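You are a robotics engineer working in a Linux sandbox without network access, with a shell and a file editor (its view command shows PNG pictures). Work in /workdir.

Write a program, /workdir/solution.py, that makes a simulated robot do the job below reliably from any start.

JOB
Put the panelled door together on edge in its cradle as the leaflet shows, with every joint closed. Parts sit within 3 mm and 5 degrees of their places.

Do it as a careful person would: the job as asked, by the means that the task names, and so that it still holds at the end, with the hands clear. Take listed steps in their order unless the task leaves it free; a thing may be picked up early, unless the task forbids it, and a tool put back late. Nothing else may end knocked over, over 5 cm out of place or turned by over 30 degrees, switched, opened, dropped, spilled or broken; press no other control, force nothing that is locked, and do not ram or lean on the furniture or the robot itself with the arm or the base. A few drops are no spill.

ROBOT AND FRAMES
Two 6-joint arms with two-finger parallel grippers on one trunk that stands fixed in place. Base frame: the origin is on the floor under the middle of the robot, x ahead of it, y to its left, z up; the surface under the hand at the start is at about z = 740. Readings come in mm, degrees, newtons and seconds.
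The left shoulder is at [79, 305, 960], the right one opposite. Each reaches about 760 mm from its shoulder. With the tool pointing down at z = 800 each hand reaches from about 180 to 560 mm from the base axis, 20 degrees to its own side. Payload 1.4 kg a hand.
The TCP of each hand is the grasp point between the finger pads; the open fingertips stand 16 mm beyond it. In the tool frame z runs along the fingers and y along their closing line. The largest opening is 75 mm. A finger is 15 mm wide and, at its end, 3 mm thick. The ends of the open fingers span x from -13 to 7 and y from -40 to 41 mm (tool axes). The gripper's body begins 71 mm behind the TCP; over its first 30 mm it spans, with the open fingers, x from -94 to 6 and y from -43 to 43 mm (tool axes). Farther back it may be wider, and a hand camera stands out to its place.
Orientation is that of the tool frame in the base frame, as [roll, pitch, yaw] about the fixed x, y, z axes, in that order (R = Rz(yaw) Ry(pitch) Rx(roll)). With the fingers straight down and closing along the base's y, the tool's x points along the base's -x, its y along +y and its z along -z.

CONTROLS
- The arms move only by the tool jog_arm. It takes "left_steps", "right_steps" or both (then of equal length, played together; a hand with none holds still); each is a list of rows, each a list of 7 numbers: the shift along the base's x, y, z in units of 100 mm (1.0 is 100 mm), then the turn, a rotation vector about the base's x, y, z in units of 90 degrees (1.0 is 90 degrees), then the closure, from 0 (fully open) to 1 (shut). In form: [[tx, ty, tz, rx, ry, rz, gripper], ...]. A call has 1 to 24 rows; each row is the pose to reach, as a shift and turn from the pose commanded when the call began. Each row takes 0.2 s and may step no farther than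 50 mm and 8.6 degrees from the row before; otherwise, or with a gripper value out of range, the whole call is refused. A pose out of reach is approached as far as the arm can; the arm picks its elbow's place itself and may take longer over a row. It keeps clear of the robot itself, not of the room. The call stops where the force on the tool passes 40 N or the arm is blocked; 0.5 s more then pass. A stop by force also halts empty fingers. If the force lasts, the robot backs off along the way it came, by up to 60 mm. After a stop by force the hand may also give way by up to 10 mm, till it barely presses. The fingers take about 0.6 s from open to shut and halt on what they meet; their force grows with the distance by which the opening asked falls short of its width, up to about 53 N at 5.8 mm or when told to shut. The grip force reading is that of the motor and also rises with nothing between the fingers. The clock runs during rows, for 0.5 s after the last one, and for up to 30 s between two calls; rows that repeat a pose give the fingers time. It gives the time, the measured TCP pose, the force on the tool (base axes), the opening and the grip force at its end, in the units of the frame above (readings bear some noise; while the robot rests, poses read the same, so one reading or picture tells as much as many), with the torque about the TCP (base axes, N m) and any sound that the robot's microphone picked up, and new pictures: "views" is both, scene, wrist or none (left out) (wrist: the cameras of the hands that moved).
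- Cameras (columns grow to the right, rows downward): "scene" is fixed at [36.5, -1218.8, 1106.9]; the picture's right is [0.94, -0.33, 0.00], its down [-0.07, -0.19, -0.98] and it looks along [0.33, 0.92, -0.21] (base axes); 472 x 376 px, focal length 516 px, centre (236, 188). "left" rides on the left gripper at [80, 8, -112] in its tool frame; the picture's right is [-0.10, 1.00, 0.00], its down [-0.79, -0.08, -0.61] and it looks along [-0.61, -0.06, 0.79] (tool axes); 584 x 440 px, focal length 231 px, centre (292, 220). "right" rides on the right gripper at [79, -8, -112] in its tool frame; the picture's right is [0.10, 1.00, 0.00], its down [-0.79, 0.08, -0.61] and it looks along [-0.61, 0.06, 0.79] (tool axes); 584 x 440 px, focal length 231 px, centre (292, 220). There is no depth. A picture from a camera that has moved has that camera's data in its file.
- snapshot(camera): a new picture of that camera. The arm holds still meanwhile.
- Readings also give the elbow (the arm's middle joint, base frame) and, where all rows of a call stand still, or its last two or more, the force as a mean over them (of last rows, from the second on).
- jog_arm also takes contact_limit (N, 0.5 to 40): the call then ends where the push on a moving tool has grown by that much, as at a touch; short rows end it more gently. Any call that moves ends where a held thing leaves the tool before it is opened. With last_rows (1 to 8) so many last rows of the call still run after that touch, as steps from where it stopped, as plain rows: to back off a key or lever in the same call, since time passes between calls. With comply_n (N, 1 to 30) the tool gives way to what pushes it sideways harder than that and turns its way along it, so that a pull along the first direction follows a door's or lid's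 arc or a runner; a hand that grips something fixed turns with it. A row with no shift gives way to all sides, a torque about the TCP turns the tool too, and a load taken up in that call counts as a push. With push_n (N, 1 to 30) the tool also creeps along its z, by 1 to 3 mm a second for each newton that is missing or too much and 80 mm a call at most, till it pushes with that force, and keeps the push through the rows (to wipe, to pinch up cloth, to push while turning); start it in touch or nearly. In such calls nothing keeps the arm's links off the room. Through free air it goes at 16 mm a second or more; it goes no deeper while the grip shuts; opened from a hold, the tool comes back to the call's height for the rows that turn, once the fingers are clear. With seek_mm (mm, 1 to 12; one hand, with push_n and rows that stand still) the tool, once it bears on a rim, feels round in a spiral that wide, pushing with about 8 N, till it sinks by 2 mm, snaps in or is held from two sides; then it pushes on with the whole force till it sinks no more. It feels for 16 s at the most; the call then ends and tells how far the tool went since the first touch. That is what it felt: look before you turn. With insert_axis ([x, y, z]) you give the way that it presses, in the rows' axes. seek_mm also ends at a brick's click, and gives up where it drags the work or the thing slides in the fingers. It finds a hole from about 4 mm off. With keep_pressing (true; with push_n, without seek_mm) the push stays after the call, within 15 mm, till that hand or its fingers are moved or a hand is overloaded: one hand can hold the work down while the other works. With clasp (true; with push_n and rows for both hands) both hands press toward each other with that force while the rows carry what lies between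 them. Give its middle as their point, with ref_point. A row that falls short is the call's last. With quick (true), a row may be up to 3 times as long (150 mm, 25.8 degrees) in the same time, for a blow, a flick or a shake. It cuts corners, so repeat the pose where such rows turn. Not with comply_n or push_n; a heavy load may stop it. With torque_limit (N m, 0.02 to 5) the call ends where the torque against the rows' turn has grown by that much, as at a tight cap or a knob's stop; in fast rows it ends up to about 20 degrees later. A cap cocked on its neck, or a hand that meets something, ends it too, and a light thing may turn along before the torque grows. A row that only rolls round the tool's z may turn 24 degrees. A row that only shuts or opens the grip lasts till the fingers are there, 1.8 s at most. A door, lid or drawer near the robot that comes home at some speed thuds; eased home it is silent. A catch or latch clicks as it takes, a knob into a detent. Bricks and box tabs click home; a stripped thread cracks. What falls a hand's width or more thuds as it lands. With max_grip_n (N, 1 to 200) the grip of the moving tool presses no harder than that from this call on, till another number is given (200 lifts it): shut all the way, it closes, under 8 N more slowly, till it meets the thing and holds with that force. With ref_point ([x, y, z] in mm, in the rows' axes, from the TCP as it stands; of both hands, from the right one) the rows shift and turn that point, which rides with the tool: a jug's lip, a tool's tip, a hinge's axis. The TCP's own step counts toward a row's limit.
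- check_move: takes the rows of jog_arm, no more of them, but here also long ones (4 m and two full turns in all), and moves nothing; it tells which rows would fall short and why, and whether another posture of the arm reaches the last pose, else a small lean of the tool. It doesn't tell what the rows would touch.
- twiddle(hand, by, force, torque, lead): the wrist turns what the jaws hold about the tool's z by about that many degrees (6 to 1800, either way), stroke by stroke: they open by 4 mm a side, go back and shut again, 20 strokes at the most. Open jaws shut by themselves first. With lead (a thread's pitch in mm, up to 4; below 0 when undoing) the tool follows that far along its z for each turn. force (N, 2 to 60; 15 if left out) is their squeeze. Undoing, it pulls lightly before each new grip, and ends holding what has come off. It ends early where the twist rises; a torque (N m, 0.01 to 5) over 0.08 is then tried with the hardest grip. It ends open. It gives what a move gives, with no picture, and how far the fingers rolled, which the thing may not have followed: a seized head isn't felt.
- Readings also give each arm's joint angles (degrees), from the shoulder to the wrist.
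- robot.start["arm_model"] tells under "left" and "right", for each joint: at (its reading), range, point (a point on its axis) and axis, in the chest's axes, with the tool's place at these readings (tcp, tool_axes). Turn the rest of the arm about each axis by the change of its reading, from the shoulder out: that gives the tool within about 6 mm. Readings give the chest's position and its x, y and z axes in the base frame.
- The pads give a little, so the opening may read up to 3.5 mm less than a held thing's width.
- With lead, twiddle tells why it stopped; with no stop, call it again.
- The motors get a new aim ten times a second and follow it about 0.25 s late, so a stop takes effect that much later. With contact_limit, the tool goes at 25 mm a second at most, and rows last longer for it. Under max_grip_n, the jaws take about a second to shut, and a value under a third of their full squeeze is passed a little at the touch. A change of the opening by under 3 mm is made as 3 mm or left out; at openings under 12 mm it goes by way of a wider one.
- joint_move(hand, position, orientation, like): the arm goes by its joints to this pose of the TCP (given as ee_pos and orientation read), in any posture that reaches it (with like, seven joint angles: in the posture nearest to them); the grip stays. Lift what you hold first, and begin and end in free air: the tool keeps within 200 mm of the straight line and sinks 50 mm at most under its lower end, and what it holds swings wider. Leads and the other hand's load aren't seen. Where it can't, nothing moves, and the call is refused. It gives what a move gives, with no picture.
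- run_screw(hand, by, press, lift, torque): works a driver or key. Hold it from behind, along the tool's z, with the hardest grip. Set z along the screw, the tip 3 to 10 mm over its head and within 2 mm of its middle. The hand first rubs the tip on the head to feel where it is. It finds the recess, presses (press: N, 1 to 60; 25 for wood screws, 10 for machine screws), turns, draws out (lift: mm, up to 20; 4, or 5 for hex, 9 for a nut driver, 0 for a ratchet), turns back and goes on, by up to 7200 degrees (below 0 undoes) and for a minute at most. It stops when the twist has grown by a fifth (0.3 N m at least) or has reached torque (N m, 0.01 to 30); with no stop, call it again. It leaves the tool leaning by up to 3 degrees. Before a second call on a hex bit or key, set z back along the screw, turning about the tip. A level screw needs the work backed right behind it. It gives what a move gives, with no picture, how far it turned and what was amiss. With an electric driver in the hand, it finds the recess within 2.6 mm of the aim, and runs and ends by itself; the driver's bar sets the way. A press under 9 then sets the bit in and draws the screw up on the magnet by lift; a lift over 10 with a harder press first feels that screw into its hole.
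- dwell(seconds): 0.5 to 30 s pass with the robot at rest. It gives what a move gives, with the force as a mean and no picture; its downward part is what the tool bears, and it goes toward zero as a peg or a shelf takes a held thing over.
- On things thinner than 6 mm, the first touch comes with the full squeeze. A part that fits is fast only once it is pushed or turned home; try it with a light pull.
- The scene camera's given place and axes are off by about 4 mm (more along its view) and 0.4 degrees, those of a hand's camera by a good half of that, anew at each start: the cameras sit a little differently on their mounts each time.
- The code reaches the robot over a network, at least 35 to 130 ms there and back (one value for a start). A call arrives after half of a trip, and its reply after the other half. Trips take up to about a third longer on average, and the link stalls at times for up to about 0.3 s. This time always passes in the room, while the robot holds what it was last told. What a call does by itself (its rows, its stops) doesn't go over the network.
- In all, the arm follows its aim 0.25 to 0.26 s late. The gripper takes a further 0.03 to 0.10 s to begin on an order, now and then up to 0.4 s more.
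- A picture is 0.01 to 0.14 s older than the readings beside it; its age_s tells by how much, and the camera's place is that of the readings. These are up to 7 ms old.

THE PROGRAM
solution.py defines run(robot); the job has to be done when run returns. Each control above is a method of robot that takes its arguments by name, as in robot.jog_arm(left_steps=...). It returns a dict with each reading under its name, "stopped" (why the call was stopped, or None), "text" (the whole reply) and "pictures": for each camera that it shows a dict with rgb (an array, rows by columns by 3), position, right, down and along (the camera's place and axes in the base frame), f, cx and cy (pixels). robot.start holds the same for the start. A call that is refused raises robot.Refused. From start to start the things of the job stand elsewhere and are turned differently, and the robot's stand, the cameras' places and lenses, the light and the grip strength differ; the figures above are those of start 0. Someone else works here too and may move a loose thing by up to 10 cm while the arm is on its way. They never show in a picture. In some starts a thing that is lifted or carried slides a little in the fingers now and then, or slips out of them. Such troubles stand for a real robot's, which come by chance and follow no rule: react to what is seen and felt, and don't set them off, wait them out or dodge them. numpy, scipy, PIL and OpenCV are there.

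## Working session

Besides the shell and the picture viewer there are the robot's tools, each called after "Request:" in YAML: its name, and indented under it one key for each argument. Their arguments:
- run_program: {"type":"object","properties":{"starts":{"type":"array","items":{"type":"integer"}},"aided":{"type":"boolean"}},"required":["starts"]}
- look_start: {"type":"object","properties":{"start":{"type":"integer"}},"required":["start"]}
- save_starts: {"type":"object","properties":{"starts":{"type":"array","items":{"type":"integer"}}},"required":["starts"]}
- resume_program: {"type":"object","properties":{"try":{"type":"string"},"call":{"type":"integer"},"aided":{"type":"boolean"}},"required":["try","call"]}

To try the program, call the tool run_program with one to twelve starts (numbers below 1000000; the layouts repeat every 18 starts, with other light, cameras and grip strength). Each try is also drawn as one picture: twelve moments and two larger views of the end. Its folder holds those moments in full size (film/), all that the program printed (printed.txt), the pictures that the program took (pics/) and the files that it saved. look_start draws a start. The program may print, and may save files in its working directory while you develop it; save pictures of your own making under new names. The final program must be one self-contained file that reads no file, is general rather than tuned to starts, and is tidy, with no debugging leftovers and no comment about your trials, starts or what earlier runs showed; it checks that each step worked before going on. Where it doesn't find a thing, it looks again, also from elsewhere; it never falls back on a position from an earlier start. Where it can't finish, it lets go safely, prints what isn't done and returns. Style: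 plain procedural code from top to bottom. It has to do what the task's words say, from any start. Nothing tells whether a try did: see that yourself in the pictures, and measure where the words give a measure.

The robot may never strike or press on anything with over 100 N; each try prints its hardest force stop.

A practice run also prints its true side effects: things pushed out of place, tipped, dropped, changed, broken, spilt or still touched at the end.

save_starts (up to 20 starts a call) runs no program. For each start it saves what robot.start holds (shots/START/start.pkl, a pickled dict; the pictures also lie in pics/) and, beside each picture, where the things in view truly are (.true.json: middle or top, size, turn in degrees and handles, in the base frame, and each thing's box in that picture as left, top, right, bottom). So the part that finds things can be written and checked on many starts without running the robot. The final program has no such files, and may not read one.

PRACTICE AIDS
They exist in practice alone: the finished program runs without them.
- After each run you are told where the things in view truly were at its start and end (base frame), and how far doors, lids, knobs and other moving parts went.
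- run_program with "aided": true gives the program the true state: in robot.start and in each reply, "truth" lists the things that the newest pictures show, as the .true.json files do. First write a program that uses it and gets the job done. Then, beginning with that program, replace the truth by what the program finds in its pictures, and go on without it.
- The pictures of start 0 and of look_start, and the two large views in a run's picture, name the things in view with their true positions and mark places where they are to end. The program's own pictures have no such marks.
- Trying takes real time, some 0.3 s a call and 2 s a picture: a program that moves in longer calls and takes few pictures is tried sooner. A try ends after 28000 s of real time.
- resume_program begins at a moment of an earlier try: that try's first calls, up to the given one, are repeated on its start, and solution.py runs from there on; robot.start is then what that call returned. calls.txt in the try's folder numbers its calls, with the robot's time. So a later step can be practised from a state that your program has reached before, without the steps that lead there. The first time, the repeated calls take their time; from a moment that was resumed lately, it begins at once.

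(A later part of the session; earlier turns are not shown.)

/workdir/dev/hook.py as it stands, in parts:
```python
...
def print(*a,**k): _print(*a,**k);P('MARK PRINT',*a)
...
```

View /workdir/dev/s.png

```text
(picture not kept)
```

```bash
cd /workdir && cat src/c_world.py
```

```text
# ---------------------------------------------------------------- the things, and what is known of them and the arms

TABLE = 740.0
STAND = (-150, 155, -460, 460, 600, 865)
BOTH = (1, -1)
STILE_RIMS = np.array([((x * half, s * y0, 18), (x * half, s * y1, 18)) for x in BOTH for s in BOTH
                       for half, y0, y1 in ((4.2, 0, 8.5), (3.3, 8.5, 112), (4.2, 112, 132))]
                      + [((-4.2, s * 132, 18), (4.2, s * 132, 18)) for s in BOTH])
PANEL_RIMS = [rim for x in BOTH for s in BOTH for rim in (((x * 3, s * 50, -73.7), (x * 3, s * 50, 73.7)),
                                                          ((x * 1.7, -50, s * 75), (x * 1.7, 50, s * 75)))]
MODELS = {
    "cradle": solid([(-40, 40, -170, 170, 0, 12)] + [(-26, 26, s * 140.5, s * 156, 12, 34) for s in BOTH]
                    + [(x * 10.5, x * 26, s * 96, s * 140.5, 12, 34) for x in BOTH for s in BOTH], "beech"),
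    "bottom stile": solid([(-10, 10, -140, 140, -18, 18)], "ash", STILE_RIMS),
    "top stile": solid([(-10, 10, -140, 140, -18, 18)], "ash", -STILE_RIMS),
    "rail": solid([(-10, 10, -18, 18, -69, 69)] + [(-4, 4, -10, 10, s * 69, s * 87) for s in BOTH], "ash",
                  [((x * 3.3, -18, -69), (x * 3.3, -18, 69)) for x in BOTH], 85),
    "muntin": solid([(-10, 10, -16, 16, -69, 69)] + [(-4, 4, -8.5, 8.5, s * 69, s * 87) for s in BOTH], "ash",
                    [((x * 3.3, s * 16, -69), (x * 3.3, s * 16, 69)) for x in BOTH for s in BOTH], 85),
    "panel": solid([(-3, 3, -50, 50, -73.7, 73.7), (-1.7, 1.7, -50, 50, -75, 75), (-5.5, 5.5, -35, 35, -58, 58)], "walnut",
                   PANEL_RIMS, edged=False),
    "holder": solid([(-48, 48, -65, 65, 0, 25)], "beech"),
    "leaflet": solid([(0, 1, -210, 210, 0, 305)], "paper"),
}
KINDS = {name: name.removeprefix("first ").removeprefix("second ") for name in (
    "cradle", "bottom stile", "top stile", "first rail", "second rail", "muntin", "holder", "first panel",
    "second panel", "leaflet")}
STILES = ("bottom stile", "top stile")
RAILS = ("first rail", "second rail")
STICKS = RAILS + ("muntin",)
PANELS = ("first panel", "second panel")
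SLOTS = {panel: pose(None, (x, 0, 83)) for panel, x in zip(PANELS, (-26, 26))}
GRIP_WIDTH = {"bottom stile": 20, "top stile": 20, "rail": 36, "muntin": 32, "panel": 11}

# Each arm's errors: joint offsets, backlash, scatter from move to move, bending per N m, its foot, its camera.
OFFSET, PLAY, WOBBLE, BENDING, FOOT, MOUNT = (slice(6 * k, 6 * k + 6) for k in range(6))
ARM_MEAN = np.r_[np.zeros(6), -0.15, -0.04, 0, 0, -0.1, -0.1, np.zeros(6), 0, 0.02, 0, 0.3, 0.2, 0, np.zeros(12)]
ARM_SIGMA = np.r_[[1.8] * 6, [0.08] * 6, 0.06, 0.07, 0.07, 0.1, 0.1, 0.1, 0, 0.05, 0.05, 0.25, 0.25, 0,
                  3, 3, 3, 1.0, 1.0, 0, 2, 2, 3, 0.25, 0.25, 0.25]
ARM_AT = {"left": np.arange(36), "right": np.arange(36, 72)}
THING_AT = {name: np.arange(6) + 72 + 6 * k for k, name in enumerate(KINDS)}
STATES = 72 + 6 * len(KINDS)
STIFFNESS = np.radians([80.0, 80.0, 80.0, 10.0, 10.0, 10.0])
FRICTION = np.array([0.35, 1.0, 0.95, 0.8, 0.7, 0.75])


def new_state(robot):
    S = SimpleNamespace(robot=robot, things={}, arms={}, missing=set(KINDS), in_holder=set(PANELS), done=[], looks=0,
                        unsure=set(), fallen=set(), hints=[], lenience=0.0, failures=[], holder_turn=0.0, left_end=400.0,
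                        front=900.0, x=np.zeros(STATES), P=np.zeros((STATES, STATES)))
    for hand in HANDS:
        at = ARM_AT[hand]
        S.x[at], S.P[at, at] = ARM_MEAN, ARM_SIGMA ** 2
        q, picture = ik(hand, read_pose(robot.start, hand)), robot.start["pictures"][hand]
        lens = {"f": picture["f"], "centre": np.array([picture["cx"], picture["cy"]]) - 0.5, "shape": np.shape(picture["rgb"])}
        S.arms[hand] = SimpleNamespace(q=q, aim=q, side=np.zeros(6), lash=np.zeros(6), sag=np.zeros(6), adrift=False,
                                       friction=FRICTION.copy(), closure=0.0, width=robot.start[hand + "_width"], holds=None,
                                       mount=inv(fk(hand, q)) @ camera_pose(picture), lens=lens)
    return S


def fork(S):
    """A copy of the state to try something on."""
    return SimpleNamespace(**{**vars(S), "things": dict(S.things), "x": S.x.copy(), "P": S.P.copy()})


def note_posture(S, hand, q):
    arm, at = S.arms[hand], ARM_AT[hand][WOBBLE]
    if np.abs(q - arm.q).max() > 0.25:
        S.x[at] = S.P[at] = S.P[:, at] = 0
        S.P[at, at] = ARM_SIGMA[WOBBLE] ** 2
    arm.lash = np.where(np.abs(q - arm.q) > 2, arm.side, np.clip(arm.lash + (q - arm.q) / 0.16, -1, 1))
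    arm.q = q


def take_readings(S, reply):
    for hand, arm in S.arms.items():
        note_posture(S, hand, ik(hand, read_pose(reply, hand)))
        arm.width = reply[hand + "_width"]


def foot_pose(S, hand):
    foot = pose(None, (60.0, 300.0 * SIDE[hand], 900.0))
    return foot @ twist(S.x[ARM_AT[hand]][FOOT]) @ inv(foot), foot


def bent(S, hand, q):
    """True joint angles for these readings."""
    errors = S.x[ARM_AT[hand]]
    return q + errors[OFFSET] + errors[BENDING] * gravity(hand, q)


def solve(S, hand, T):
    """The joint readings at which the tool truly has these poses."""
    true = ik(hand, inv(foot_pose(S, hand)[0]) @ T)
    return 2 * true - bent(S, hand, true)


def strain(S, hand):
    """Torque (N m) with which each joint presses on the work."""
    arm = S.arms[hand]
    beyond = arm.aim - arm.q - arm.sag
    return STIFFNESS * (beyond - np.clip(beyond, -1.3 * FRICTION, 1.3 * FRICTION))


def hand_state(S, hand):
    """The tool's true pose, and how it moves with each error."""
    arm, at = S.arms[hand], ARM_AT[hand]
    errors = S.x[at]
    load = gravity(hand, arm.q) - strain(S, hand)
    q = arm.q + errors[OFFSET] + errors[PLAY] * arm.lash + errors[WOBBLE] + errors[BENDING] * load
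    base, foot = foot_pose(S, hand)
    J = adjoint(base) @ jacobian(hand, q, np.zeros(3))
    rows = np.zeros((6, STATES))
    rows[:, at[:30]] = np.hstack([J, J * arm.lash, J, J * load, adjoint(foot)])
    return base @ fk(hand, q), rows


def thing_state(S, name):
    thing = S.things[name]
    T, rows = hand_state(S, thing.hand) if thing.hand else (pose(), np.zeros((6, STATES)))
    T = T @ thing.T @ twist(S.x[THING_AT[name]])
    rows[:, THING_AT[name]] = adjoint(T)
    return T, rows


def camera_state(S, view):
    T, rows = hand_state(S, view["hand"])
    at = ARM_AT[view["hand"]][MOUNT]
    T = T @ S.arms[view["hand"]].mount @ twist(S.x[at])
    rows[:, at] = adjoint(T)
    return T, rows


def hand_pose(S, hand):
    return hand_state(S, hand)[0]


def where(S, name):
    return thing_state(S, name)[0]


def grip_of(S, name):
    """The pose of the tool that holds a part, in the part's frame."""
    return inv(where(S, name)) @ hand_pose(S, S.things[name].hand)


def width_in(kind, G):
    """How wide a part is between the fingers in these grasps. A panel is held by its raised field."""
    return np.abs(G[..., :3, 1]).round() @ (2 * MODELS[kind]["high"][-1 if kind == "panel" else 0])


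def loosen(S, name, sigma, frame=None):
    """Allows for an unknown shift and turn of a thing, in the given frame or in base axes about its middle."""
    T = where(S, name)
    A = adjoint(inv(T) @ (pose(None, T[:3, 3]) if frame is None else frame)) * sigma
    S.P[np.ix_(THING_AT[name], THING_AT[name])] += A @ A.T


def define(S, name, T, sigma, rows=0.0, hand=None, frame=None):
    """Gives a thing a pose whose error follows the rows, and is otherwise as large as sigma."""
    carrier, carried = hand_state(S, hand) if hand else (pose(), np.zeros((6, STATES)))
    F = np.eye(STATES)
    F[THING_AT[name]] = adjoint(inv(T)) @ (rows - carried)
    S.P, S.x[THING_AT[name]] = F @ S.P @ F.T, 0
    S.things[name] = SimpleNamespace(T=inv(carrier) @ T, hand=hand)
    loosen(S, name, sigma, frame)


def gripper_body(width):
    steps = ((-13, 6, 9, 16), (-19, 9, 1, 9), (-27, 12, -8, 1), (-38, 15, -18, -8), (-52, 18, -29, -18),
             (-72, 22, -42, -29), (-94, 28, -71, -42))
    boxes = [(x, 7, s * width / 2, s * (width / 2 + y), z0, z1) for x, y, z0, z1 in steps for s in BOTH]
    return blocks(boxes + [(-94, 8, -48, 48, -101, -61), (-79, -9, -36, 36, -200, -101), (-9, 105, -24, 24, -141, -106)])


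def arm_bodies(S, hand, q=None):
    """An arm as boxes: gripper, wrist, forearm and upper arm."""
    points, axes, T = chain(hand, bent(S, hand, S.arms[hand].q if q is None else q))
    base = foot_pose(S, hand)[0]
    bodies = [(gripper_body(S.arms[hand].width), base @ T)]
    for k in (3, 2, 1):
        along = points[k + 1] - points[k]
        length = np.linalg.norm(along)
        R = np.array([along / length, axes[1], np.cross(along / length, axes[1])]).T
        bodies.append((blocks([(-35, length + 35, -45, 45, -40, 103 if k == 3 else 40)]), base @ pose(R, points[k])))
    return bodies


def scene_from(S, view, C):
    """The known things, then the other arm and the room, in the frame of the camera at C."""
    bodies = [(MODELS[KINDS[name]], where(S, name)) for name in S.things] + view["fellow"]
    room = [(blocks([STAND]), pose()), (blocks([(100, 860, -650, 900, 700, TABLE - 3)], "table"), pose())]
    return [(model, inv(C) @ T) for model, T in bodies + room]


def fit(S, view, names, limit=40):
    """Fits the named things to a picture. Gives the new x and P, and each thing's count and quality of edges."""
    start, order = S.x, list(S.things)
    values, vectors = np.linalg.eigh(S.P)
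    root, e = vectors * np.sqrt(np.maximum(values, 0)), np.zeros(STATES)
    result = start, S.P, {}
    for step in range(5):
        C, camera_rows = camera_state(S, view)
        edges = visible_edges(view, scene_from(S, view, C), [order.index(name) for name in names], 5.0 if step else 7.0)
        if len(edges["uv"]) < 10:
            break
        pixels, A = edge_jacobian(view, edges) @ adjoint(inv(C)), np.zeros((len(edges["uv"]), STATES))
        for name in names:
            own = edges["thing"] == order.index(name)
            A[own] = pixels[own] @ ((thing_state(S, name)[1] - camera_rows) @ root)
        values, vectors = np.linalg.eigh(A.T @ A)
        V = vectors[:, -max(1, (values > 0.02).sum()):]
        reach = int(np.clip(3 * np.percentile(np.linalg.norm(A, axis=1), 80), 4, (limit, 8, 4, 4, 4)[step]))
        change, H, quality = align(*edge_profiles(view, edges, reach), A @ V, e @ V, 1 if reach == 4 else reach ** 2 // 6, reach)
        e = V @ (e @ V + change)
        S.x = start + root @ e
        gain = root @ V
        seen = {name: quality[edges["thing"] == order.index(name)] for name in names}
        result = (S.x, S.P - gain @ (np.eye(len(H)) - np.linalg.inv(H)) @ gain.T,
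                  {name: (len(q), q.mean()) for name, q in seen.items() if len(q)})
        if step and np.abs(A @ V @ change).max() < 0.7:
            break
    S.x = start
    return result
```

```bash
cd /workdir && cat src/e_find.py
```

```text
# ---------------------------------------------------------------- finding things, and following them

CELL = 3.0
GRID = np.stack(np.meshgrid(np.arange(120, 840, CELL), np.arange(-600, 760, CELL), [TABLE]), -1)[:, :, 0]
POOR_FIT = {"cradle": 0.4, "bottom stile": 0.36, "top stile": 0.36, "rail": 0.28, "muntin": 0.28, "panel": 0.22,
            "holder": 0.3, "leaflet": 0.15}
SHAPES = {  # stuff, height, width, length, yaws, least score, least quality, the things that have this footprint
    "cradle": ("wood", 12, 80, 340, range(-24, 25, 4), 0.45, 0.56, ("cradle",)),
    "stile": ("wood", 35, 20, 280, range(0, 180, 3), 0.62, 0.58, STILES),
    "holder": ("wood", 24, 96, 130, range(-90, 90, 6), 0.6, 0.5, ("holder",)),
    "stick": ("wood", 19, 34, 172, range(0, 180, 5), 0.65, 0.33, STICKS),
    "leaflet": ("paper", 40, 40, 420, range(-28, 29, 4), 0.45, 0.4, ("leaflet",)),
}
SURVEY = ((245, 430, 12, 5), (310, 330, 0, 30), (340, 130, -10, 42), (260, 150, -10, 6))


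def blank_view(S, hand):
    arm = S.arms[hand]
    return {**arm.lens, "hand": hand, "mask": gripper_mask(hand, arm.width, arm.lens["shape"]), "fellow": arm_bodies(S, OTHER[hand])}


def take_view(S, hand):
    """A new picture, with the arm's posture at that moment."""
    picture = S.robot.snapshot(camera=hand)["pictures"][hand]
    note_posture(S, hand, ik(hand, camera_pose(picture) @ inv(S.arms[hand].mount)))
    rgb = np.asarray(picture["rgb"], np.float32)
    return {**blank_view(S, hand), "rgb": rgb, "light": (rgb / 255) ** GAMMA}


def stuff_maps(S, view):
    """How much each pixel looks like wood and like paper, judged against the green table top."""
    rgb = cv2.GaussianBlur(view["rgb"], (0, 0), 0.6)
    redness = (rgb[..., 0] - rgb[..., 1]) / (rgb.sum(-1) + 30)
    X = apply(inv(camera_state(S, view)[0]), GRID[40:-40:3, 35:-40:3])
    values, seen = sample(view, np.dstack([redness, rgb]), X)
    values = values[seen] if seen.sum() > 30 else np.dstack([redness, rgb]).reshape(-1, 4)
    red, _, _, blue = np.median(values[values[:, 0] <= np.percentile(values[:, 0], 55)], 0)
    wood = np.clip((redness - red) / max(-red, 0.03) / 0.35 - 1.6, 0, 1)
    paper = np.clip(rgb[..., 2] / blue / 0.25 - 5, 0, 1) * np.clip((rgb[..., 2] / (rgb[..., 0] + 1) - 0.66) / 0.08, 0, 1)
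    paper = cv2.morphologyEx(paper * wood, cv2.MORPH_CLOSE, np.ones((9, 9), np.uint8))
    return {"wood": wood.astype(np.float32), "paper": paper.astype(np.float32)}


def footprints(S, view, stuff, height):
    """For each cell of the table, whether that stuff shows over it both low and high; a half where it is hidden."""
    if stuff not in view:
        view.update(stuff_maps(S, view))
    C = camera_state(S, view)[0]
    X = apply(inv(C), GRID + np.multiply.outer((1, height), EZ)[:, None, None])
    values, seen = sample(view, view[stuff], X)
    seen &= (GRID[..., 0] - STAND[1]) * (C[2, 3] - STAND[5]) > (STAND[1] - C[0, 3]) * (STAND[5] - TABLE)
    cells = np.where(seen & (np.abs(X[..., :2]).max(-1) < 1.5 * X[..., 2]), values, np.float32(0.5)).min(0)
    for name in [name for name, thing in S.things.items() if not thing.hand and name not in S.missing | {"leaflet"}]:
        model = MODELS[KINDS[name]]
        corners = np.stack(np.meshgrid(*zip(model["low"][0] - 3, model["high"][0] + 3)), -1).reshape(-1, 3)
        outline = (apply(where(S, name), corners) - GRID[0, 0])[:, :2] / CELL
        cv2.fillConvexPoly(cells, cv2.convexHull(np.round(outline).astype(np.int32)), 0)
    return cells


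def rectangles(cells, width, length, yaws, shaded):
    """Poses on the table, best first, where a rectangle (width along x) is filled and its margins are free.

    With shaded, one long side may be filled too, since the thing hides the table there."""
    w, h = round(width / CELL), round(length / CELL)
    middle, found = np.array(cells.shape[1::-1]) / 2, []
    for yaw in yaws:
        R = rot(yaw * EZ)[:2, :2]
        size = (np.abs(R.T) @ middle * 2).astype(int) + (w, h)
        sums = cv2.integral(cv2.warpAffine(cells, np.c_[R, middle - R @ size / 2], tuple(size.tolist()), borderValue=0.5,
                                           flags=cv2.INTER_LINEAR | cv2.WARP_INVERSE_MAP), sdepth=cv2.CV_32F)

        def mean(x0, x1, y0, y1):
            a, b, c, d = (sums[y + 5:y - h - 6, x + 5:x - w - 6] for y in (y0, y1) for x in (x0, x1))
            return (a + d - b - c) / ((x1 - x0) * (y1 - y0))

        sides, ends = (mean(-5, -1, 0, h), mean(w + 1, w + 5, 0, h)), (mean(0, w, -5, -1), mean(0, w, h + 1, h + 5))
        score = mean(0, w, 0, h) - (np.minimum(*sides) * 0.7 if shaded else sum(sides) * 0.45) - 0.35 * sum(ends)
        peaks = np.argwhere((score > 0.42) & (score == cv2.dilate(score, np.ones((9, 9), np.uint8))))[:20]
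        found += [(score[i, j], yaw, GRID[0, 0, :2] + CELL * (middle + R @ ((j + 4.5 + w / 2, i + 4.5 + h / 2) - size / 2)))
                  for i, j in peaks]
    kept = []
    for score, yaw, place in sorted(found, key=lambda f: -f[0]):
        if all(np.any(np.abs(apply(inv(T), (*place, TABLE))[:2]) > (width / 2 + 10, length / 2)) for _, T in kept):
            kept.append((score, pose(rot(yaw * EZ), (*place, TABLE))))
    return kept[:4]


def groove_shade(S, view, name, face):
    """How much darker the middle line of a part's narrow face is than its flanks; NaN if the view doesn't tell."""
    model, C = MODELS[KINDS[name]], camera_state(S, view)[0]
    half, T = model["high"][0], inv(C) @ where(S, name)
    along = np.cross(EX, face)
    X = apply(T, face * half + np.linspace(-0.9, 0.9, 30)[:, None] * along * half + np.array([0, -6.6, 6.6])[:, None, None] * EX)
    values, seen = sample(view, view["light"], X)
    uv = project(view, X)
    step = uv[0, -1] - uv[0, 0]
    apart = np.abs((uv[1] - uv[2]) @ (step[1], -step[0])) / np.linalg.norm(step)
    clear = cast(scene_from(S, view, C), X[0] / X[0, :, 2:])[0] > X[0, :, 2] - 1
    use = seen.all(0) & clear & (apart > 3.2)
    if use.sum() < 8:
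        return np.nan
    shade = np.log(values[:, use].sum(-1) + 0.01)
    return np.median(np.minimum(shade[1], shade[2]) - shade[0])


def guess(S, view, places):
    """Fits things that a view shows near these poses. Gives the quality of the fit, and the state with them in it."""
    trial = fork(S)
    trial.things = {name: thing for name, thing in S.things.items() if name not in S.missing}
    (first, T), *others = places.items()
    C, rows = camera_state(S, view)
    centre, ray = pose(None, T[:3, 3]), T[:3, 3] - C[:3, 3]
    rows = adjoint(inv(centre)) @ rows
    rows[:3] -= np.outer(ray / ray[2], rows[2])
    rows[3:5] = 0
    define(trial, first, T, (5, 5, 0.15, 0.1, 0.1, 3), adjoint(centre) @ rows)
    for name, T in others:
        define(trial, name, T, (0.7, 0.7, 0.2, 0.4, 0.4, 0.4), thing_state(trial, first)[1])
    trial.x, trial.P, seen = fit(trial, view, list(places), 20)
    count = sum(n for n, _ in seen.values())
    return sum(n * quality for n, quality in seen.values()) / (count + 6), trial


def layouts(S, shape, name, T):
    """Poses of the things that make a footprint at T, turned as little as may be from how they were."""
    rest = {"stile": pose(None, 18 * EZ), "leaflet": pose(rot(30 * EY), -20 * EX),
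            "stick": pose(rot(90 * EX) @ rot(90 * EZ), 10 * EZ)}.get(shape, pose())
    if name in S.things and (T @ rest)[:3, 1] @ where(S, name)[:3, 1] < 0:
        T = T @ pose(rot(180 * EZ))
    standing = {panel: T @ slot for panel, slot in SLOTS.items() if panel in S.in_holder}
    return {name: T @ rest, **(standing if shape == "holder" else {})}


def discover(S, view):
    """Searches a picture for the things that are missing. Doubtful finds are kept as hints."""
    for shape, (stuff, height, width, length, yaws, least_score, least_quality, names) in SHAPES.items():
        if not (S.missing - S.fallen) & set(names):
            continue
        for score, T in rectangles(footprints(S, view, stuff, height), width, length, yaws, shape in ("holder", "leaflet")):
            wanted = {KINDS[name]: name for name in names[::-1] if name in S.missing - S.fallen}
            found = [(*guess(S, view, layouts(S, shape, name, T)), name) for name in wanted.values()]
            for quality, trial, name in sorted(found, key=lambda f: -f[0]):
                upright = name not in STILES or (groove_shade(trial, view, name, EZ) - 0.25) * (1 if name == STILES[0] else -1) > 0
                if upright and score > least_score - S.lenience and quality > least_quality - S.lenience / 2:
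                    S.things, S.x, S.P = {**S.things, **trial.things}, trial.x, trial.P
                    S.missing, S.unsure = S.missing - set(trial.things), S.unsure | ({name} & set(STICKS))
                    S.left_end = max(S.left_end, corners(S, name)[:, 1].max() + 80 * (name != "leaflet"))
                    S.front = min(S.front, corners(S, name)[:, 0].min())
                    break
                if quality > least_quality - 0.1:
                    S.hints.append((score + quality - least_quality, set(names), corners(trial, name)))


def refit(S, view, name, moves, sigma, margin=0.06):
    """Tries a thing at other places, moved in its own axes, and keeps one that fits the picture clearly better."""
    fair, found = POOR_FIT[KINDS[name]] + 0.06, []
    for M in moves:
        trial = fork(S)
        trial.things[name] = SimpleNamespace(T=S.things[name].T @ M, hand=S.things[name].hand)
        loosen(trial, name, sigma, where(trial, name))
        trial.x, trial.P, seen = fit(trial, view, [name], 20)
        count, quality = seen.get(name, (0, 0))
        moved = np.linalg.norm((where(trial, name) - where(S, name))[:3, 3])
        found.append((count * (quality - fair - margin) - min(moved / 4, 3), (count, quality), trial))
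    merit, seen, trial = max(found, key=lambda f: f[0])
    count, quality = view["seen"].get(name, (0, 0))
    if merit > count * max(quality - fair, 0) + 2:
        S.things, S.x, S.P, view["seen"][name] = trial.things, trial.x, trial.P, seen
        view["lost"].pop(name, None)


def check_length(S, view, name):
    """Finds a bar anew along its length, where a shift leaves its long edges as they were."""
    if name not in S.missing | set(PANELS):
        along = EY if name in STILES else EZ
        refit(S, view, name, pose(None, np.outer(range(-108, 109, 9), along)), np.r_[0.1 + 3 * along, 0.1, 0.1, 0.1], 0)


def check_grip(S, view, name):
    """Finds a held part anew if it has slid in the fingers. A panel doesn't show that edge on, or deep in its grooves."""
    G, eye = grip_of(S, name), (inv(where(S, name)) @ camera_state(S, view)[0])[:3, 3]
    if name in PANELS and (abs(eye[0]) < 0.4 * np.linalg.norm(eye) or np.all(np.abs(offset(S, name, foot_of(name))) < (6, 8, 100))):
        return
    check_length(S, view, name)
    closing, along = np.abs(G[:3, 1]).round(), EY if name in STILES else EZ
    shifts = [s * along for s in (-24, -12, 0, 12, 24)] + [s * np.cross(closing, along) for s in (-10, 10)]
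    turns = [turned(pose(), angle * closing, G[:3, 3]) for angle in (-25, -16, -8, 8, 16, 25)]
    refit(S, view, name, [*pose(None, np.array(shifts)), *turns], np.r_[4 - 3.8 * closing, 0.3 + 3 * closing])


def stand_panels(S):
    """Takes the panels to stand in their slots, where they may lean a little."""
    for panel in sorted(S.in_holder - S.missing):
        T, rows = thing_state(S, "holder")
        define(S, panel, T @ SLOTS[panel], (0.3, 0.5, 0.2, 0.1, 0.9, 0.2), rows, frame=T @ shifted(SLOTS[panel], -70 * EZ))


def follow(S, view):
    """Fits the known things to a view, but for those that aren't where they should be. Tells how well that went."""
    view["seen"], view["lost"] = {}, {}
    for _ in range(3):
        names = [name for name in S.things if name not in {*S.missing, *view["lost"], "leaflet"}]
        x, P, seen = fit(S, view, names) if names else (S.x, S.P, {})
        lost = {name: count for name, (count, quality) in seen.items() if count > 14 and quality < POOR_FIT[KINDS[name]]}
        view["lost"].update(lost)
        if not lost:
            S.x, S.P, view["seen"] = x, P, seen
            break
    return sum(count * (quality - 0.2) for count, quality in view["seen"].values())


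def look(S, hand):
    """Takes a picture, fits the known things to it and searches it for the missing ones.

    The view tells how well each thing was seen, and which were not where they should be."""
    view = take_view(S, hand)
    for name, thing in S.things.items():
        if thing.hand:
            loosen(S, name, (0.4, 0.05, 0.4, 0.15, 0.5, 0.15), hand_pose(S, thing.hand))
        elif name != "cradle" and name not in S.done:
            loosen(S, name, (0.15, 0.15, 0.03, 0.02, 0.02, 0.05))
    stand_panels(S)
    trial, anew = fork(S), dict(view)
    merit = follow(S, view)
    if "cradle" in view["lost"] or len(view["lost"]) > 1:
        trial.P[ARM_AT[hand], ARM_AT[hand]] += (0.3 * ARM_SIGMA) ** 2
        if follow(trial, anew) > 1.2 * merit + 15 and len(anew["lost"]) < len(view["lost"]):
            S.x, S.P, view = trial.x, trial.P, anew
    if not S.done and ("cradle" in view["lost"] or view["seen"].get("cradle", (0, 1))[1] < 0.75):
        refit(S, view, "cradle", pose(None, np.outer((-28, -14, -6, 6, 14, 28), EY)), (1, 3, 0.1, 0.1, 0.1, 0.4))
    for name in {arm.holds for arm in S.arms.values()} - {None}:
        if name in view["lost"] or view["seen"].get(name, (0, 1))[1] < POOR_FIT[KINDS[name]] + 0.25:
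            check_grip(S, view, name)
    for name in {*SEATS, "holder"} - S.in_holder:
        if view["lost"].get(name, 0) > 30 and name not in S.done and not S.things[name].hand:
            S.missing = S.missing | {name} | (S.in_holder if name == "holder" else set())
    discover(S, view)
    stand_panels(S)
    return view


def park(S, hand):
    """Takes a hand aside, if there is a way. After a stop its commanded pose is only roughly known, and is set anew there."""
    arm, q = S.arms[hand], solve(S, hand, tool((235, SIDE[hand] * 490, 1020), SIDE[hand] * 48, 15))
    with suppress(NoWay):
        if np.abs(q - arm.q).max() > 5:
            travel(S, hand, q)
        if arm.adrift:
            T = fk(hand, arm.aim)
            angles = Rot.from_matrix(T[:3, :3]).as_euler("xyz", degrees=True)
            take_readings(S, S.robot.joint_move(hand=hand, position=T[:3, 3].tolist(), orientation=angles.tolist()))
            arm.adrift = False


def park_both(S):
    for hand in ("left", "right", "left"):
        park(S, hand)


def viewpoints(S, hand, points, near, far, faces=None, avoid=()):
    """Postures from which the hand's camera sees these points, best first, with their costs."""
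    arm, rng, n = S.arms[hand], np.random.default_rng(S.looks), 12000
    S.looks += 1
    R = Rot.from_euler("ZYZ", rng.uniform((-130, 75, -100), (130, 180, 100), (n, 3)), degrees=True).as_matrix()
    ray = np.c_[rng.uniform((-0.7, -0.75), (0.7, -0.2), (n, 2)), np.ones(n)]
    distance, centre = rng.uniform(near, far, n), points.mean(0)
    T = pose(R, centre - (R @ apply(arm.mount, ray * (distance / np.linalg.norm(ray, axis=1))[:, None])[..., None])[..., 0])
    Q = solve(S, hand, T)
    good = (leeway(Q) > 7) & (T[:, 2, 3] > TABLE + 50)
    if not good.any():
        return []
    Q, C, distance = Q[good], T[good] @ arm.mount, distance[good]
    view = blank_view(S, hand)
    X = apply(inv(C), points)
    seen = sample(view, np.zeros(view["mask"].shape, np.float32), X)[1] & (np.abs(X[..., :2]).max(-1) < X[..., 2])
    toward = (C[:, :3, 3] - centre) / distance[:, None]
    cost = distance / 70 + np.linalg.norm((Q - arm.q) * JOINT_WEIGHT, axis=1) / 70
    if faces is not None:
        cost += 8 * (1 - (toward @ faces.T).max(1))
    boxes, balls, found = obstacles(S, hand, extra=avoid), carried_balls(S, hand), []
    order = np.argsort(cost + 8 * (1 - seen.mean(1)))
    order = order[clearance(S, hand, Q[order], balls[balls[:, 3] > 20], boxes) > 24][:300]
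    rooms = ((k, clearance(S, hand, Q[k], balls, boxes)[0]) for k in order)
    for k, room in islice(((k, room) for k, room in rooms if room > 24), 50):
        clear = cast(scene_from(S, view, C[k]), X[k] / X[k, :, 2:])[0] > X[k, :, 2] - 4
        found.append((cost[k] + 8 * (1 - np.mean(seen[k] & clear)) + max(45 - room, 0) / 25, hand, Q[k]))
    return sorted(found, key=lambda f: f[0])


def go_look(S, hands, points, near, far, faces=None, avoid=()):
    """Looks at the points with the hand that sees them best."""
    options = sorted((option for hand in hands for option in viewpoints(S, hand, points, near, far, faces, avoid)),
                     key=lambda option: option[0])
    for _, hand, q in options[:4]:
        try:
            travel(S, hand, q)
        except NoWay:
            continue
        return look(S, hand)
    raise NoWay("there is no place to look from")


def corners(S, name):
    model = MODELS[KINDS[name]]
    return apply(where(S, name), np.stack(np.meshgrid(*zip(model["low"][0], model["high"][0])), -1).reshape(-1, 3))


def follow_hints(S):
    """Takes a closer look at what may have been missing things."""
    visited = []
    for _, names, points in sorted(S.hints, key=lambda hint: -hint[0]):
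        taken = visited + [where(S, name)[:3, 3] for name in S.things if name not in S.missing]
        if S.missing & names and len(visited) < 6 and all(np.linalg.norm(points.mean(0) - p) > 50 for p in taken):
            visited.append(points.mean(0))
            with suppress(NoWay):
                go_look(S, HANDS, points, 240, 400, EZ[None])
    S.hints = []


def survey(S):
    """Looks over the table with both hands till all things are found, each time from elsewhere and less strictly."""
    for S.lenience, shift in ((0, 0), (0.05, 70), (0.1, -30)):
        park_both(S)
        shift += 7 * len(S.failures) % 25
        for hand in HANDS:
            for x, y, yaw, tilt in SURVEY:
                T = tool((x + shift / 2, SIDE[hand] * (y + shift), 1015), SIDE[hand] * (yaw + shift / 4), tilt + abs(shift) / 8)
                with suppress(NoWay):
                    travel(S, hand, solve(S, hand, T))
                    look(S, hand)
            park(S, hand)
        follow_hints(S)
        if not S.missing:
            break
    S.missing, S.lenience = S.missing - {"leaflet"}, 0
    if S.missing:
        raise Trouble("I can't find the " + " and the ".join(sorted(S.missing)))


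def find_missing(S):
    """Looks for the things that are missing, first around their last places."""
    for near in (0, 200, 280, 340, 0):
        for name in [name for name in KINDS if name in S.things]:
            if name in S.missing & S.fallen and not near:
                track_down(S, name)
            if name in S.missing - S.fallen - set(PANELS) and near:
                around = np.array([(x, y, 0) for x in (-70, 70) for y in (-70, 70)])
                points = (corners(S, name)[:, None] + around).reshape(-1, 3)
                with suppress(NoWay):
                    go_look(S, HANDS, np.maximum(points, (0, -np.inf, TABLE)), near, near + 120, EZ[None])
        follow_hints(S)
        if near > 300:
            S.fallen = S.fallen | (S.missing & set(S.things) & set(SEATS) - S.in_holder)
    if S.missing:
        survey(S)


def inspect(S, name):
    """Looks at a lying part from the side to find its groove. Tells how much more it looks like a muntin than a rail."""
    model, face, over = (RAILS[0], -EY, FLIPS[1]) if name in STICKS else (name, EZ * BOTH[STILES.index(name)], FLIPS[2])
    for attempt in range(5):
        find_missing(S)
        side = where(S, name)[:3, :3] @ face
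        view = go_look(S, HANDS, corners(S, name), 150, 260, 0.7 * np.array([EZ + side, EZ - side]))
        if name in view["lost"]:
            continue
        T, rows = thing_state(S, name)
        if (camera_state(S, view)[0][:3, 3] - T[:3, 3]) @ T[:3, :3] @ face < 0:
            T = T @ over
        bare = SimpleNamespace(**{**vars(S), "missing": S.missing | set(STICKS if name in STICKS else [name])})
        (grooved, trial), (plain, _) = (guess(bare, view, {model: T @ flip}) for flip in (pose(), over))
        as_muntin = guess(bare, view, {"muntin": T})[0] if name in STICKS else 0
        shade = groove_shade(trial, view, model, face)
        if max(as_muntin, grooved, plain) > 0.42 - attempt / 25 and np.isfinite(shade):
            define(S, name, T @ over if shade < 0.2 else T, np.array([1, 1, 0, 0, 0, 0.3]) + 0.5 * (name in S.fallen), rows)
            return as_muntin - max(grooved, plain) + min(shade, 0.2)
    raise Trouble(f"I can't make out the {name}")


def swap(S, a, b):
    """Exchanges the names of two things."""
    order = np.arange(STATES)
    order[THING_AT[a]], order[THING_AT[b]] = THING_AT[b], THING_AT[a]
    S.x, S.P, S.things[a], S.things[b] = S.x[order], S.P[np.ix_(order, order)], S.things[b], S.things[a]
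    S.missing, S.fallen = ({{a: b, b: a}.get(name, name) for name in names} for names in (S.missing, S.fallen))


def sort_sticks(S):
    """Finds what is missing. Of the sticks that are newly found, tells the muntin from the rails and how these lie."""
    find_missing(S)
    for _ in range(4):
        names, likeness = sorted(S.unsure), {}
        for name in names * (names != ["muntin"]):
            likeness[name] = inspect(S, name)
        if "muntin" in likeness:
            swap(S, max(likeness, key=likeness.get), "muntin")
        S.unsure = S.unsure - set(names)
        find_missing(S)
```

```bash
cd /workdir && cat src/b_see.py
```

```text
# ---------------------------------------------------------------- edges of box models in a picture

GAMMA = 2.2


def blocks(boxes, stuff="robot"):
    """A body made of boxes (x0, x1, y0, y1, z0, z1)."""
    boxes = np.array(boxes, float).reshape(-1, 3, 2)
    return {"low": boxes.min(-1), "high": boxes.max(-1), "stuff": stuff}


def solid(boxes, stuff, rims=(), blunt=np.inf, edged=True):
    """A body with points along its boxes' edges and along further rims, none farther than blunt from z = 0."""
    model = blocks(boxes, stuff)
    lines = [(np.array(a, float), np.array(b, float), False) for a, b in rims]
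    for low, high in zip(model["low"], model["high"]) if edged else ():
        for k in range(3):
            for a, b in ((low, low), (low, high), (high, low), (high, high)):
                corner = np.where(np.arange(3) == (k + 1) % 3, a, b)
                lines.append((np.where(np.arange(3) == k, low, corner), np.where(np.arange(3) == k, high, corner), True))
    found = []
    for start, end, boxed in lines:
        length = np.linalg.norm(end - start)
        t = (end - start) / length
        s = np.arange(0.5, length, 1.0)
        P = start + s[:, None] * t
        keep = np.abs(P[:, 2]) < blunt
        if boxed:
            u, v = np.roll(t, 1) * 0.02, np.roll(t, 2) * 0.02
            Q = P[:, None, None] + np.array([u + v, u - v, v - u, -u - v])[:, None]
            keep &= np.all((Q > model["low"]) & (Q < model["high"]), -1).any(-1).sum(-1) % 2 == 1
        found.append((P[keep], np.tile(t, (keep.sum(), 1)), np.minimum(s, length - s)[keep]))
    model["points"], model["tangents"], model["room"] = (np.concatenate(a) for a in zip(*found))
    return model


def gripper_mask(hand, opening, shape):
    """Where a hand's camera sees its own gripper."""
    s = np.clip(opening / 75.0, 0, 1)
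    outlines = [([(291, 187), (292, 210), (290, 335), (245, 335), (221, 299), (228, 279), (279, 213)],
                 [(230, 192), (236, 210), (235, 335), (187, 350), (123, 305), (135, 287), (215, 215)]),
                ([(292, 187), (304, 212), (350, 270), (366, 316), (345, 360), (303, 300), (291, 200)],
                 [(357, 182), (377, 206), (452, 259), (488, 307), (440, 364), (367, 300), (353, 195)]),
                ([(188, 305), (360, 298), (360, 340), (180, 340)], [(300, 300), (480, 290), (440, 340), (300, 340)]),
                ([(187, 335), (428, 326), (438, 386), (383, 441), (224, 441), (186, 398), (173, 378)],) * 2]
    mask = np.zeros(shape[:2], np.uint8)
    for shut, wide in outlines:
        cv2.fillPoly(mask, [np.round((1 - s) * np.array(shut) + s * np.array(wide)).astype(np.int32)], 1)
    mask = cv2.dilate(mask, cv2.getStructuringElement(cv2.MORPH_ELLIPSE, (19, 19)))
    return (mask if hand == "left" else mask[:, ::-1]) > 0


def camera_pose(picture):
    u, _, vt = np.linalg.svd(np.array([picture["right"], picture["down"], picture["along"]]).T)
    return pose(u @ vt, picture["position"])


def project(view, X):
    return view["f"] * X[..., :2] / np.maximum(X[..., 2:], 1.0) + view["centre"]


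def cast(scene, rays):
    """Depth, index of the thing and face normal where rays from the camera first meet the scene."""
    depth, thing, normal = np.full(len(rays), np.inf), np.full(len(rays), -1), np.zeros((len(rays), 3))
    for k, (model, T) in enumerate(scene):
        origin = -T[:3, :3].T @ T[:3, 3]
        d = 1.0 / (rays @ T[:3, :3] + 1e-12)[:, None]
        a, b = (model["low"] - origin) * d, (model["high"] - origin) * d
        near = np.minimum(a, b)
        enter = near.max(-1)
        enter[(enter > np.maximum(a, b).min(-1)) | (enter < 0)] = np.inf
        box = enter.argmin(1)
        first = enter[np.arange(len(rays)), box]
        hit = np.flatnonzero(first < depth)
        depth[hit], thing[hit] = first[hit], k
        normal[hit] = T[:3, :3].T[near[hit, box[hit]].argmax(-1)]
    return depth, thing, normal


def visible_edges(view, scene, wanted, spacing=5.0):
    """Points on the edges that should show. The scene lists (model, pose in the camera's frame)."""
    height, width = view["mask"].shape
    found = []
    for k in wanted:
        model, T = scene[k]
        X, t = apply(T, model["points"]), model["tangents"] @ T[:3, :3].T
        uv = project(view, X)
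        step = project(view, X + t) - uv
        speed = np.linalg.norm(step, axis=1) + 1e-9
        i = np.flatnonzero((X[:, 2] > 15) & np.all((uv > 4) & (uv < (width - 5, height - 5)), 1)
                           & (model["room"] * speed > 1.5))
        i = i[~view["mask"][uv[i, 1].astype(int), uv[i, 0].astype(int)]]
        i = i[np.diff(np.floor(np.cumsum(speed[i]) / spacing), prepend=-1) > 0]
        found.append((np.full(len(i), k), i, X[i], uv[i], step[i] / speed[i, None]))
    thing, index, X, uv, along = (np.concatenate(a) for a in zip(*found))
    across = np.c_[-along[:, 1], along[:, 0]]
    pixels = np.vstack([uv, uv - 1.2 * across, uv + 1.2 * across])
    depth, hit, normal = cast(scene, np.c_[(pixels - view["centre"]) / view["f"], np.ones(len(pixels))])
    depth, hit, normal = depth.reshape(3, -1), hit.reshape(3, -1), normal.reshape(3, -1, 3)
    stuff = np.array([m["stuff"] for m, _ in scene] + [""])[hit]
    alike = (stuff[1] == stuff[2]) & (np.abs((normal[1] * normal[2]).sum(1)) > 0.9)
    rim = np.abs(depth[1] - X[:, 2]) + np.abs(depth[2] - X[:, 2]) < 0.1 * X[:, 2]
    keep = (depth[0] > X[:, 2] - 0.7) & ((hit[1] == thing) | (hit[2] == thing)) & (~alike | rim)
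    keep &= (stuff[1] != "robot") & (stuff[2] != "robot")
    outward = (stuff[2] == "table").astype(float) - (stuff[1] == "table")
    edges = {"thing": thing, "index": index, "X": X, "uv": uv, "across": across, "outward": outward}
    return {key: value[keep] for key, value in edges.items()}


def edge_profiles(view, edges, reach):
    """How much of an edge the picture shows at each half pixel across the expected edges."""
    s = np.arange(-reach - 0.5, reach + 0.51, 0.5)
    across = edges["across"]
    along = np.c_[across[:, 1], -across[:, 0]]
    grid = (edges["uv"][:, None] + s[:, None] * across[:, None]).astype(np.float32)
    strips = [cv2.remap(view["light"], grid + np.float32(a * along[:, None]), None, cv2.INTER_CUBIC,
                        borderMode=cv2.BORDER_REPLICATE) for a in (-1.6, 0.0, 1.6)]
    light = sum(strips) / 3
    colour = 255 * np.maximum(light, 0) ** (1 / GAMMA)
    gradient = np.linalg.norm(light[:, 2:] - light[:, :-2], axis=-1)
    contrast = np.linalg.norm(colour[:, 4:] - colour[:, :-4], axis=-1) / (1.2 + colour[:, 2:-2].mean(-1) / 55)
    redness = (colour[..., 0] - colour[..., 1]) / (colour.sum(-1) + 40)
    redness = np.pad(redness, ((0, 0), (3, 3)), "edge")
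    drop = (redness[:, :-8] - redness[:, 8:]) * edges["outward"][:, None]
    trust = np.where(edges["outward"][:, None] != 0, np.clip(0.6 + 14 * drop, 0.05, 1.2), 0.8)
    hidden = cv2.remap(view["mask"].astype(np.uint8), grid[:, 1:-1].copy(), None, cv2.INTER_NEAREST,
                       borderMode=cv2.BORDER_CONSTANT, borderValue=1) > 0
    left, middle, right = gradient[:, :-2], gradient[:, 1:-1], gradient[:, 2:]
    peak = (middle > left) & (middle >= right) & (contrast > 3) & ~hidden[:, 1:-1]
    peak &= middle > 0.3 * cv2.dilate(gradient, np.ones((1, 9), np.uint8))[:, 1:-1]
    place = s[2:-2] + 0.25 * (left - right) / np.minimum(left - 2 * middle + right, -1e-9) * peak
    strength = peak * trust[:, 1:-1] * contrast ** 2 / (contrast ** 2 + 100)
    return place, strength


def nearest_edges(place, strength, blur):
    """For each expected offset, the offset of the likeliest edge and how well it fits."""
    rows = np.arange(len(place))[:, None]
    top = np.argsort(-strength, 1)[:, :8]
    at, weight = place[rows, top], strength[rows, top]
    s = (np.arange(place.shape[1]) - (place.shape[1] - 1) / 2) * 0.5
    fit = weight[:, None] / (1 + ((at[:, None] - s[:, None]) / blur) ** 2) ** 2
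    best = fit.argmax(-1)
    return at[rows, best], fit.max(-1)


def edge_jacobian(view, edges):
    """Pixels across each edge per mm of shift and per degree of turn about the camera, in its axes."""
    X, n = edges["X"], edges["across"]
    g = np.c_[n, -(n * X[:, :2]).sum(1) / X[:, 2]] * (view["f"] / X[:, 2:])
    return np.c_[g, np.radians(np.cross(X, g))]


def align(place, strength, J, known, tries, reach):
    """The best change of unit-variance parameters, now at known, for edges that move by J per unit of them."""
    rows = np.arange(len(J))
    spread = np.percentile(np.linalg.norm(J, axis=1), 80)
    E = np.random.default_rng(0).normal(size=(tries, J.shape[1])) * min(1.1, reach / 2.5 / spread)
    E[0] = 0
    for blur in [b for b in (6.0, 3.0) if b < reach / 2] + [1.6, 0.9]:
        at, fit = nearest_edges(place, strength, blur)
        for _ in range(4):
            cell = np.round(2 * E @ J.T + (place.shape[1] - 1) / 2).astype(int)
            inside = (cell >= 0) & (cell < place.shape[1])
            cell = np.clip(cell, 0, place.shape[1] - 1)
            target, quality = at[rows, cell], fit[rows, cell] * inside
            weight = quality / (0.7 * blur) ** 2
            score = quality.sum(1) - 0.5 * ((E + known) ** 2).sum(1)
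            H = (J.T * weight[:, None]) @ J + np.eye(J.shape[1])
            E = np.linalg.solve(H, ((weight * target) @ J - known)[..., None])[..., 0]
        order = np.argsort(-score)
        result = E[order[0]], H[order[0]], quality[order[0]]
        E = E[order[:max(1, len(E) // 2)]]
    return result


def sample(view, image, X):
    """An image's values at points of the camera's frame, and whether the camera sees there."""
    uv = project(view, X).astype(np.float32).reshape(-1, X.shape[-2], 2)
    values = cv2.remap(image, uv, None, cv2.INTER_LINEAR)
    hidden = cv2.remap(view["mask"].astype(np.uint8), uv, None, cv2.INTER_NEAREST, borderValue=1)
    return values.reshape(X.shape[:-1] + image.shape[2:]), (hidden.reshape(X.shape[:-1]) == 0) & (X[..., 2] > 10)
```

```bash
cd /workdir && cat > dev/t77.py <<'EOF'
import glob,re,sys
for f in sorted(sum([glob.glob(f'runs/{p}/out.txt') for p in sys.argv[1:]],[])):
    L=open(f).read().split('\n');out=[]
    for i,l in enumerate(L):
        m=re.match(r'\[(\d+)\] REFIT (.*?) ([\d.]+)>([\d.]+) \[(.*?)\] \[(.*?)\]',l)
        if not m or 'panel' in m[2] or m[2] in('cradle','holder'): continue
        d=[float(x) for x in m[5].split()];t=[float(x) for x in m[6].split()]
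        al=d[1] if 'stile' in m[2] else d[2]
        if abs(al)>5:
            nxt=next(x for x in L[i:] if '] look' in x and x.startswith('[%s]'%m[1])) if any('] look' in x and x.startswith('[%s]'%m[1]) for x in L[i:]) else ''
            out.append(f"{m[1]}{nxt.split()[2][0] if nxt else '?'}:{m[2][:3]}{m[2][-3:]} {m[3]}>{m[4]} {al:+.0f}/{max(map(abs,t)):.0f}")
    if out: print(f.split('/')[1],' | '.join(out))
EOF
python3 dev/t77.py '040*' '044*' '049*'; cat dev/pv.py | head -40
```

```text
040_start120 53r:botile 0.51>0.69 +20/0 | 450l:topile 0.00>0.91 -11/3 | 451r:topile 0.43>0.55 +13/0
040_start125 608l:topile 0.00>0.75 -24/3 | 609r:topile 0.40>0.57 +24/0 | 623l:topile 0.00>0.73 -24/4 | 624r:topile 0.42>0.54 +18/0
044_start132 67r:botile 0.40>0.54 +17/0 | 67r:botile 0.54>0.64 -16/0 | 196?:muntin 0.58>0.87 -11/0 | 453l:topile 0.00>0.80 -18/2 | 486r:topile 0.53>0.63 +17/0
044_start133 122l:firail 0.31>0.39 -9/0 | 122l:firail 0.39>0.72 +9/6 | 583r:topile 0.58>0.63 -10/0 | 605r:topile 0.55>0.59 +5/0
044_start134 200r:firail 0.00>0.52 -9/0 | 202l:firail 0.00>0.38 +8/0 | 228r:firail 0.00>0.48 -16/0 | 273r:firail 0.31>0.43 +6/2 | 278r:firail 0.34>0.38 +17/0 | 317r:firail 0.53>0.57 -18/1
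044_start135 597?:topile 0.95>0.97 -8/0
044_start138 30?:botile 0.82>0.86 -8/0 | 33?:botile 0.74>0.81 +24/1 | 82r:botile 0.43>0.54 +8/0 | 82r:botile 0.54>0.66 -8/0
044_start139 518l:topile 0.00>0.69 -9/2 | 599r:topile 0.55>0.65 +8/0
044_start141 706l:topile 0.00>0.81 +63/2 | 707r:topile 0.00>0.49 -63/2
044_start142 74l:botile 0.47>0.54 -18/1 | 75r:botile 0.46>0.64 +15/1 | 79l:botile 0.48>0.57 -9/1 | 80r:botile 0.00>0.67 +9/3
044_start143 81l:botile 0.50>0.58 -9/1 | 82r:botile 0.00>0.61 +9/3 | 233?:muntin 0.52>0.81 +16/0
049_start144 412r:firail 0.49>0.63 -14/1 | 429r:firail 0.35>0.57 +15/0
049_start145 78l:botile 0.40>0.45 -9/1 | 79r:botile 0.00>0.62 +10/3
049_start151 57r:botile 0.59>0.69 +7/0 | 704l:topile 0.00>0.78 +45/1 | 705r:topile 0.49>0.54 -45/0 | 717l:topile 0.00>0.55 -17/1 | 718r:topile 0.48>0.57 +17/0
049_start152 35?:botile 0.87>0.87 -11/0 | 237r:secail 0.00>0.53 +9/1 | 241l:secail 0.46>0.74 -10/0
049_start153 606l:topile 0.38>0.79 +24/0 | 607r:topile 0.45>0.55 -22/0 | 634l:topile 0.00>0.77 -27/2 | 670l:topile 0.52>0.60 +10/0 | 1302r:topile 0.00>0.55 +18/1 | 1304l:topile 0.00>0.61 -9/0
049_start154 31?:botile 0.84>0.79 -33/2 | 37?:botile 0.68>0.80 +25/0 | 167l:secail 0.00>0.50 -6/0 | 220r:muntin 0.00>0.41 -81/2
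# pv.py RUN call,call,... [cols] [scale] [crop u0,v0,u1,v1 in upright picture] : pictures with overlay
exec(open('/workdir/dev/base.py').read())
def load(run,only=None):
    f=open(f'/workdir/runs/{run}/log.pkl','rb');o=[]
    for _ in range(99999):
        try: l=pickle.load(f)
        except EOFError: break
        o+=[a for a in (l if isinstance(l,list) else [l]) if only is None or a['n'] in only]
    return o
def state(l,key='after'):
    S=SimpleNamespace(**pickle.loads(l.get(key) or l['S']))
    S.robot=SimpleNamespace(start={'pictures':l['reply']['pictures']},snapshot=lambda camera:l['reply'])
    return S,take_view(S,l['args']['camera'])
if __name__=='__main__':
    L={l["n"]:l for l in load(sys.argv[1])};ims=[];sc=float(sys.argv[4]) if len(sys.argv)>4 else 1
    for k in sys.argv[2].split(','):
        raw=k.endswith('r');l=L[int(k.rstrip('r'))];S,v=state(l)
        im=overlay(S,v,s=sc) if not raw else np.ascontiguousarray(cv2.resize((255*(v['rgb']/255)**.8).astype('u1'),None,fx=sc,fy=sc,interpolation=cv2.INTER_CUBIC)[::-1,::-1])
        if len(sys.argv)>5: a,b,c,d=[int(float(t)*sc) for t in sys.argv[5].split(',')];im=np.ascontiguousarray(im[b:d,a:c])
        cv2.putText(im,k,(5,20),0,.7,(255,255,0),2);ims.append(im)
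    sheet(ims,int(sys.argv[3]) if len(sys.argv)>3 else 3,'/workdir/dev/s.png')
```

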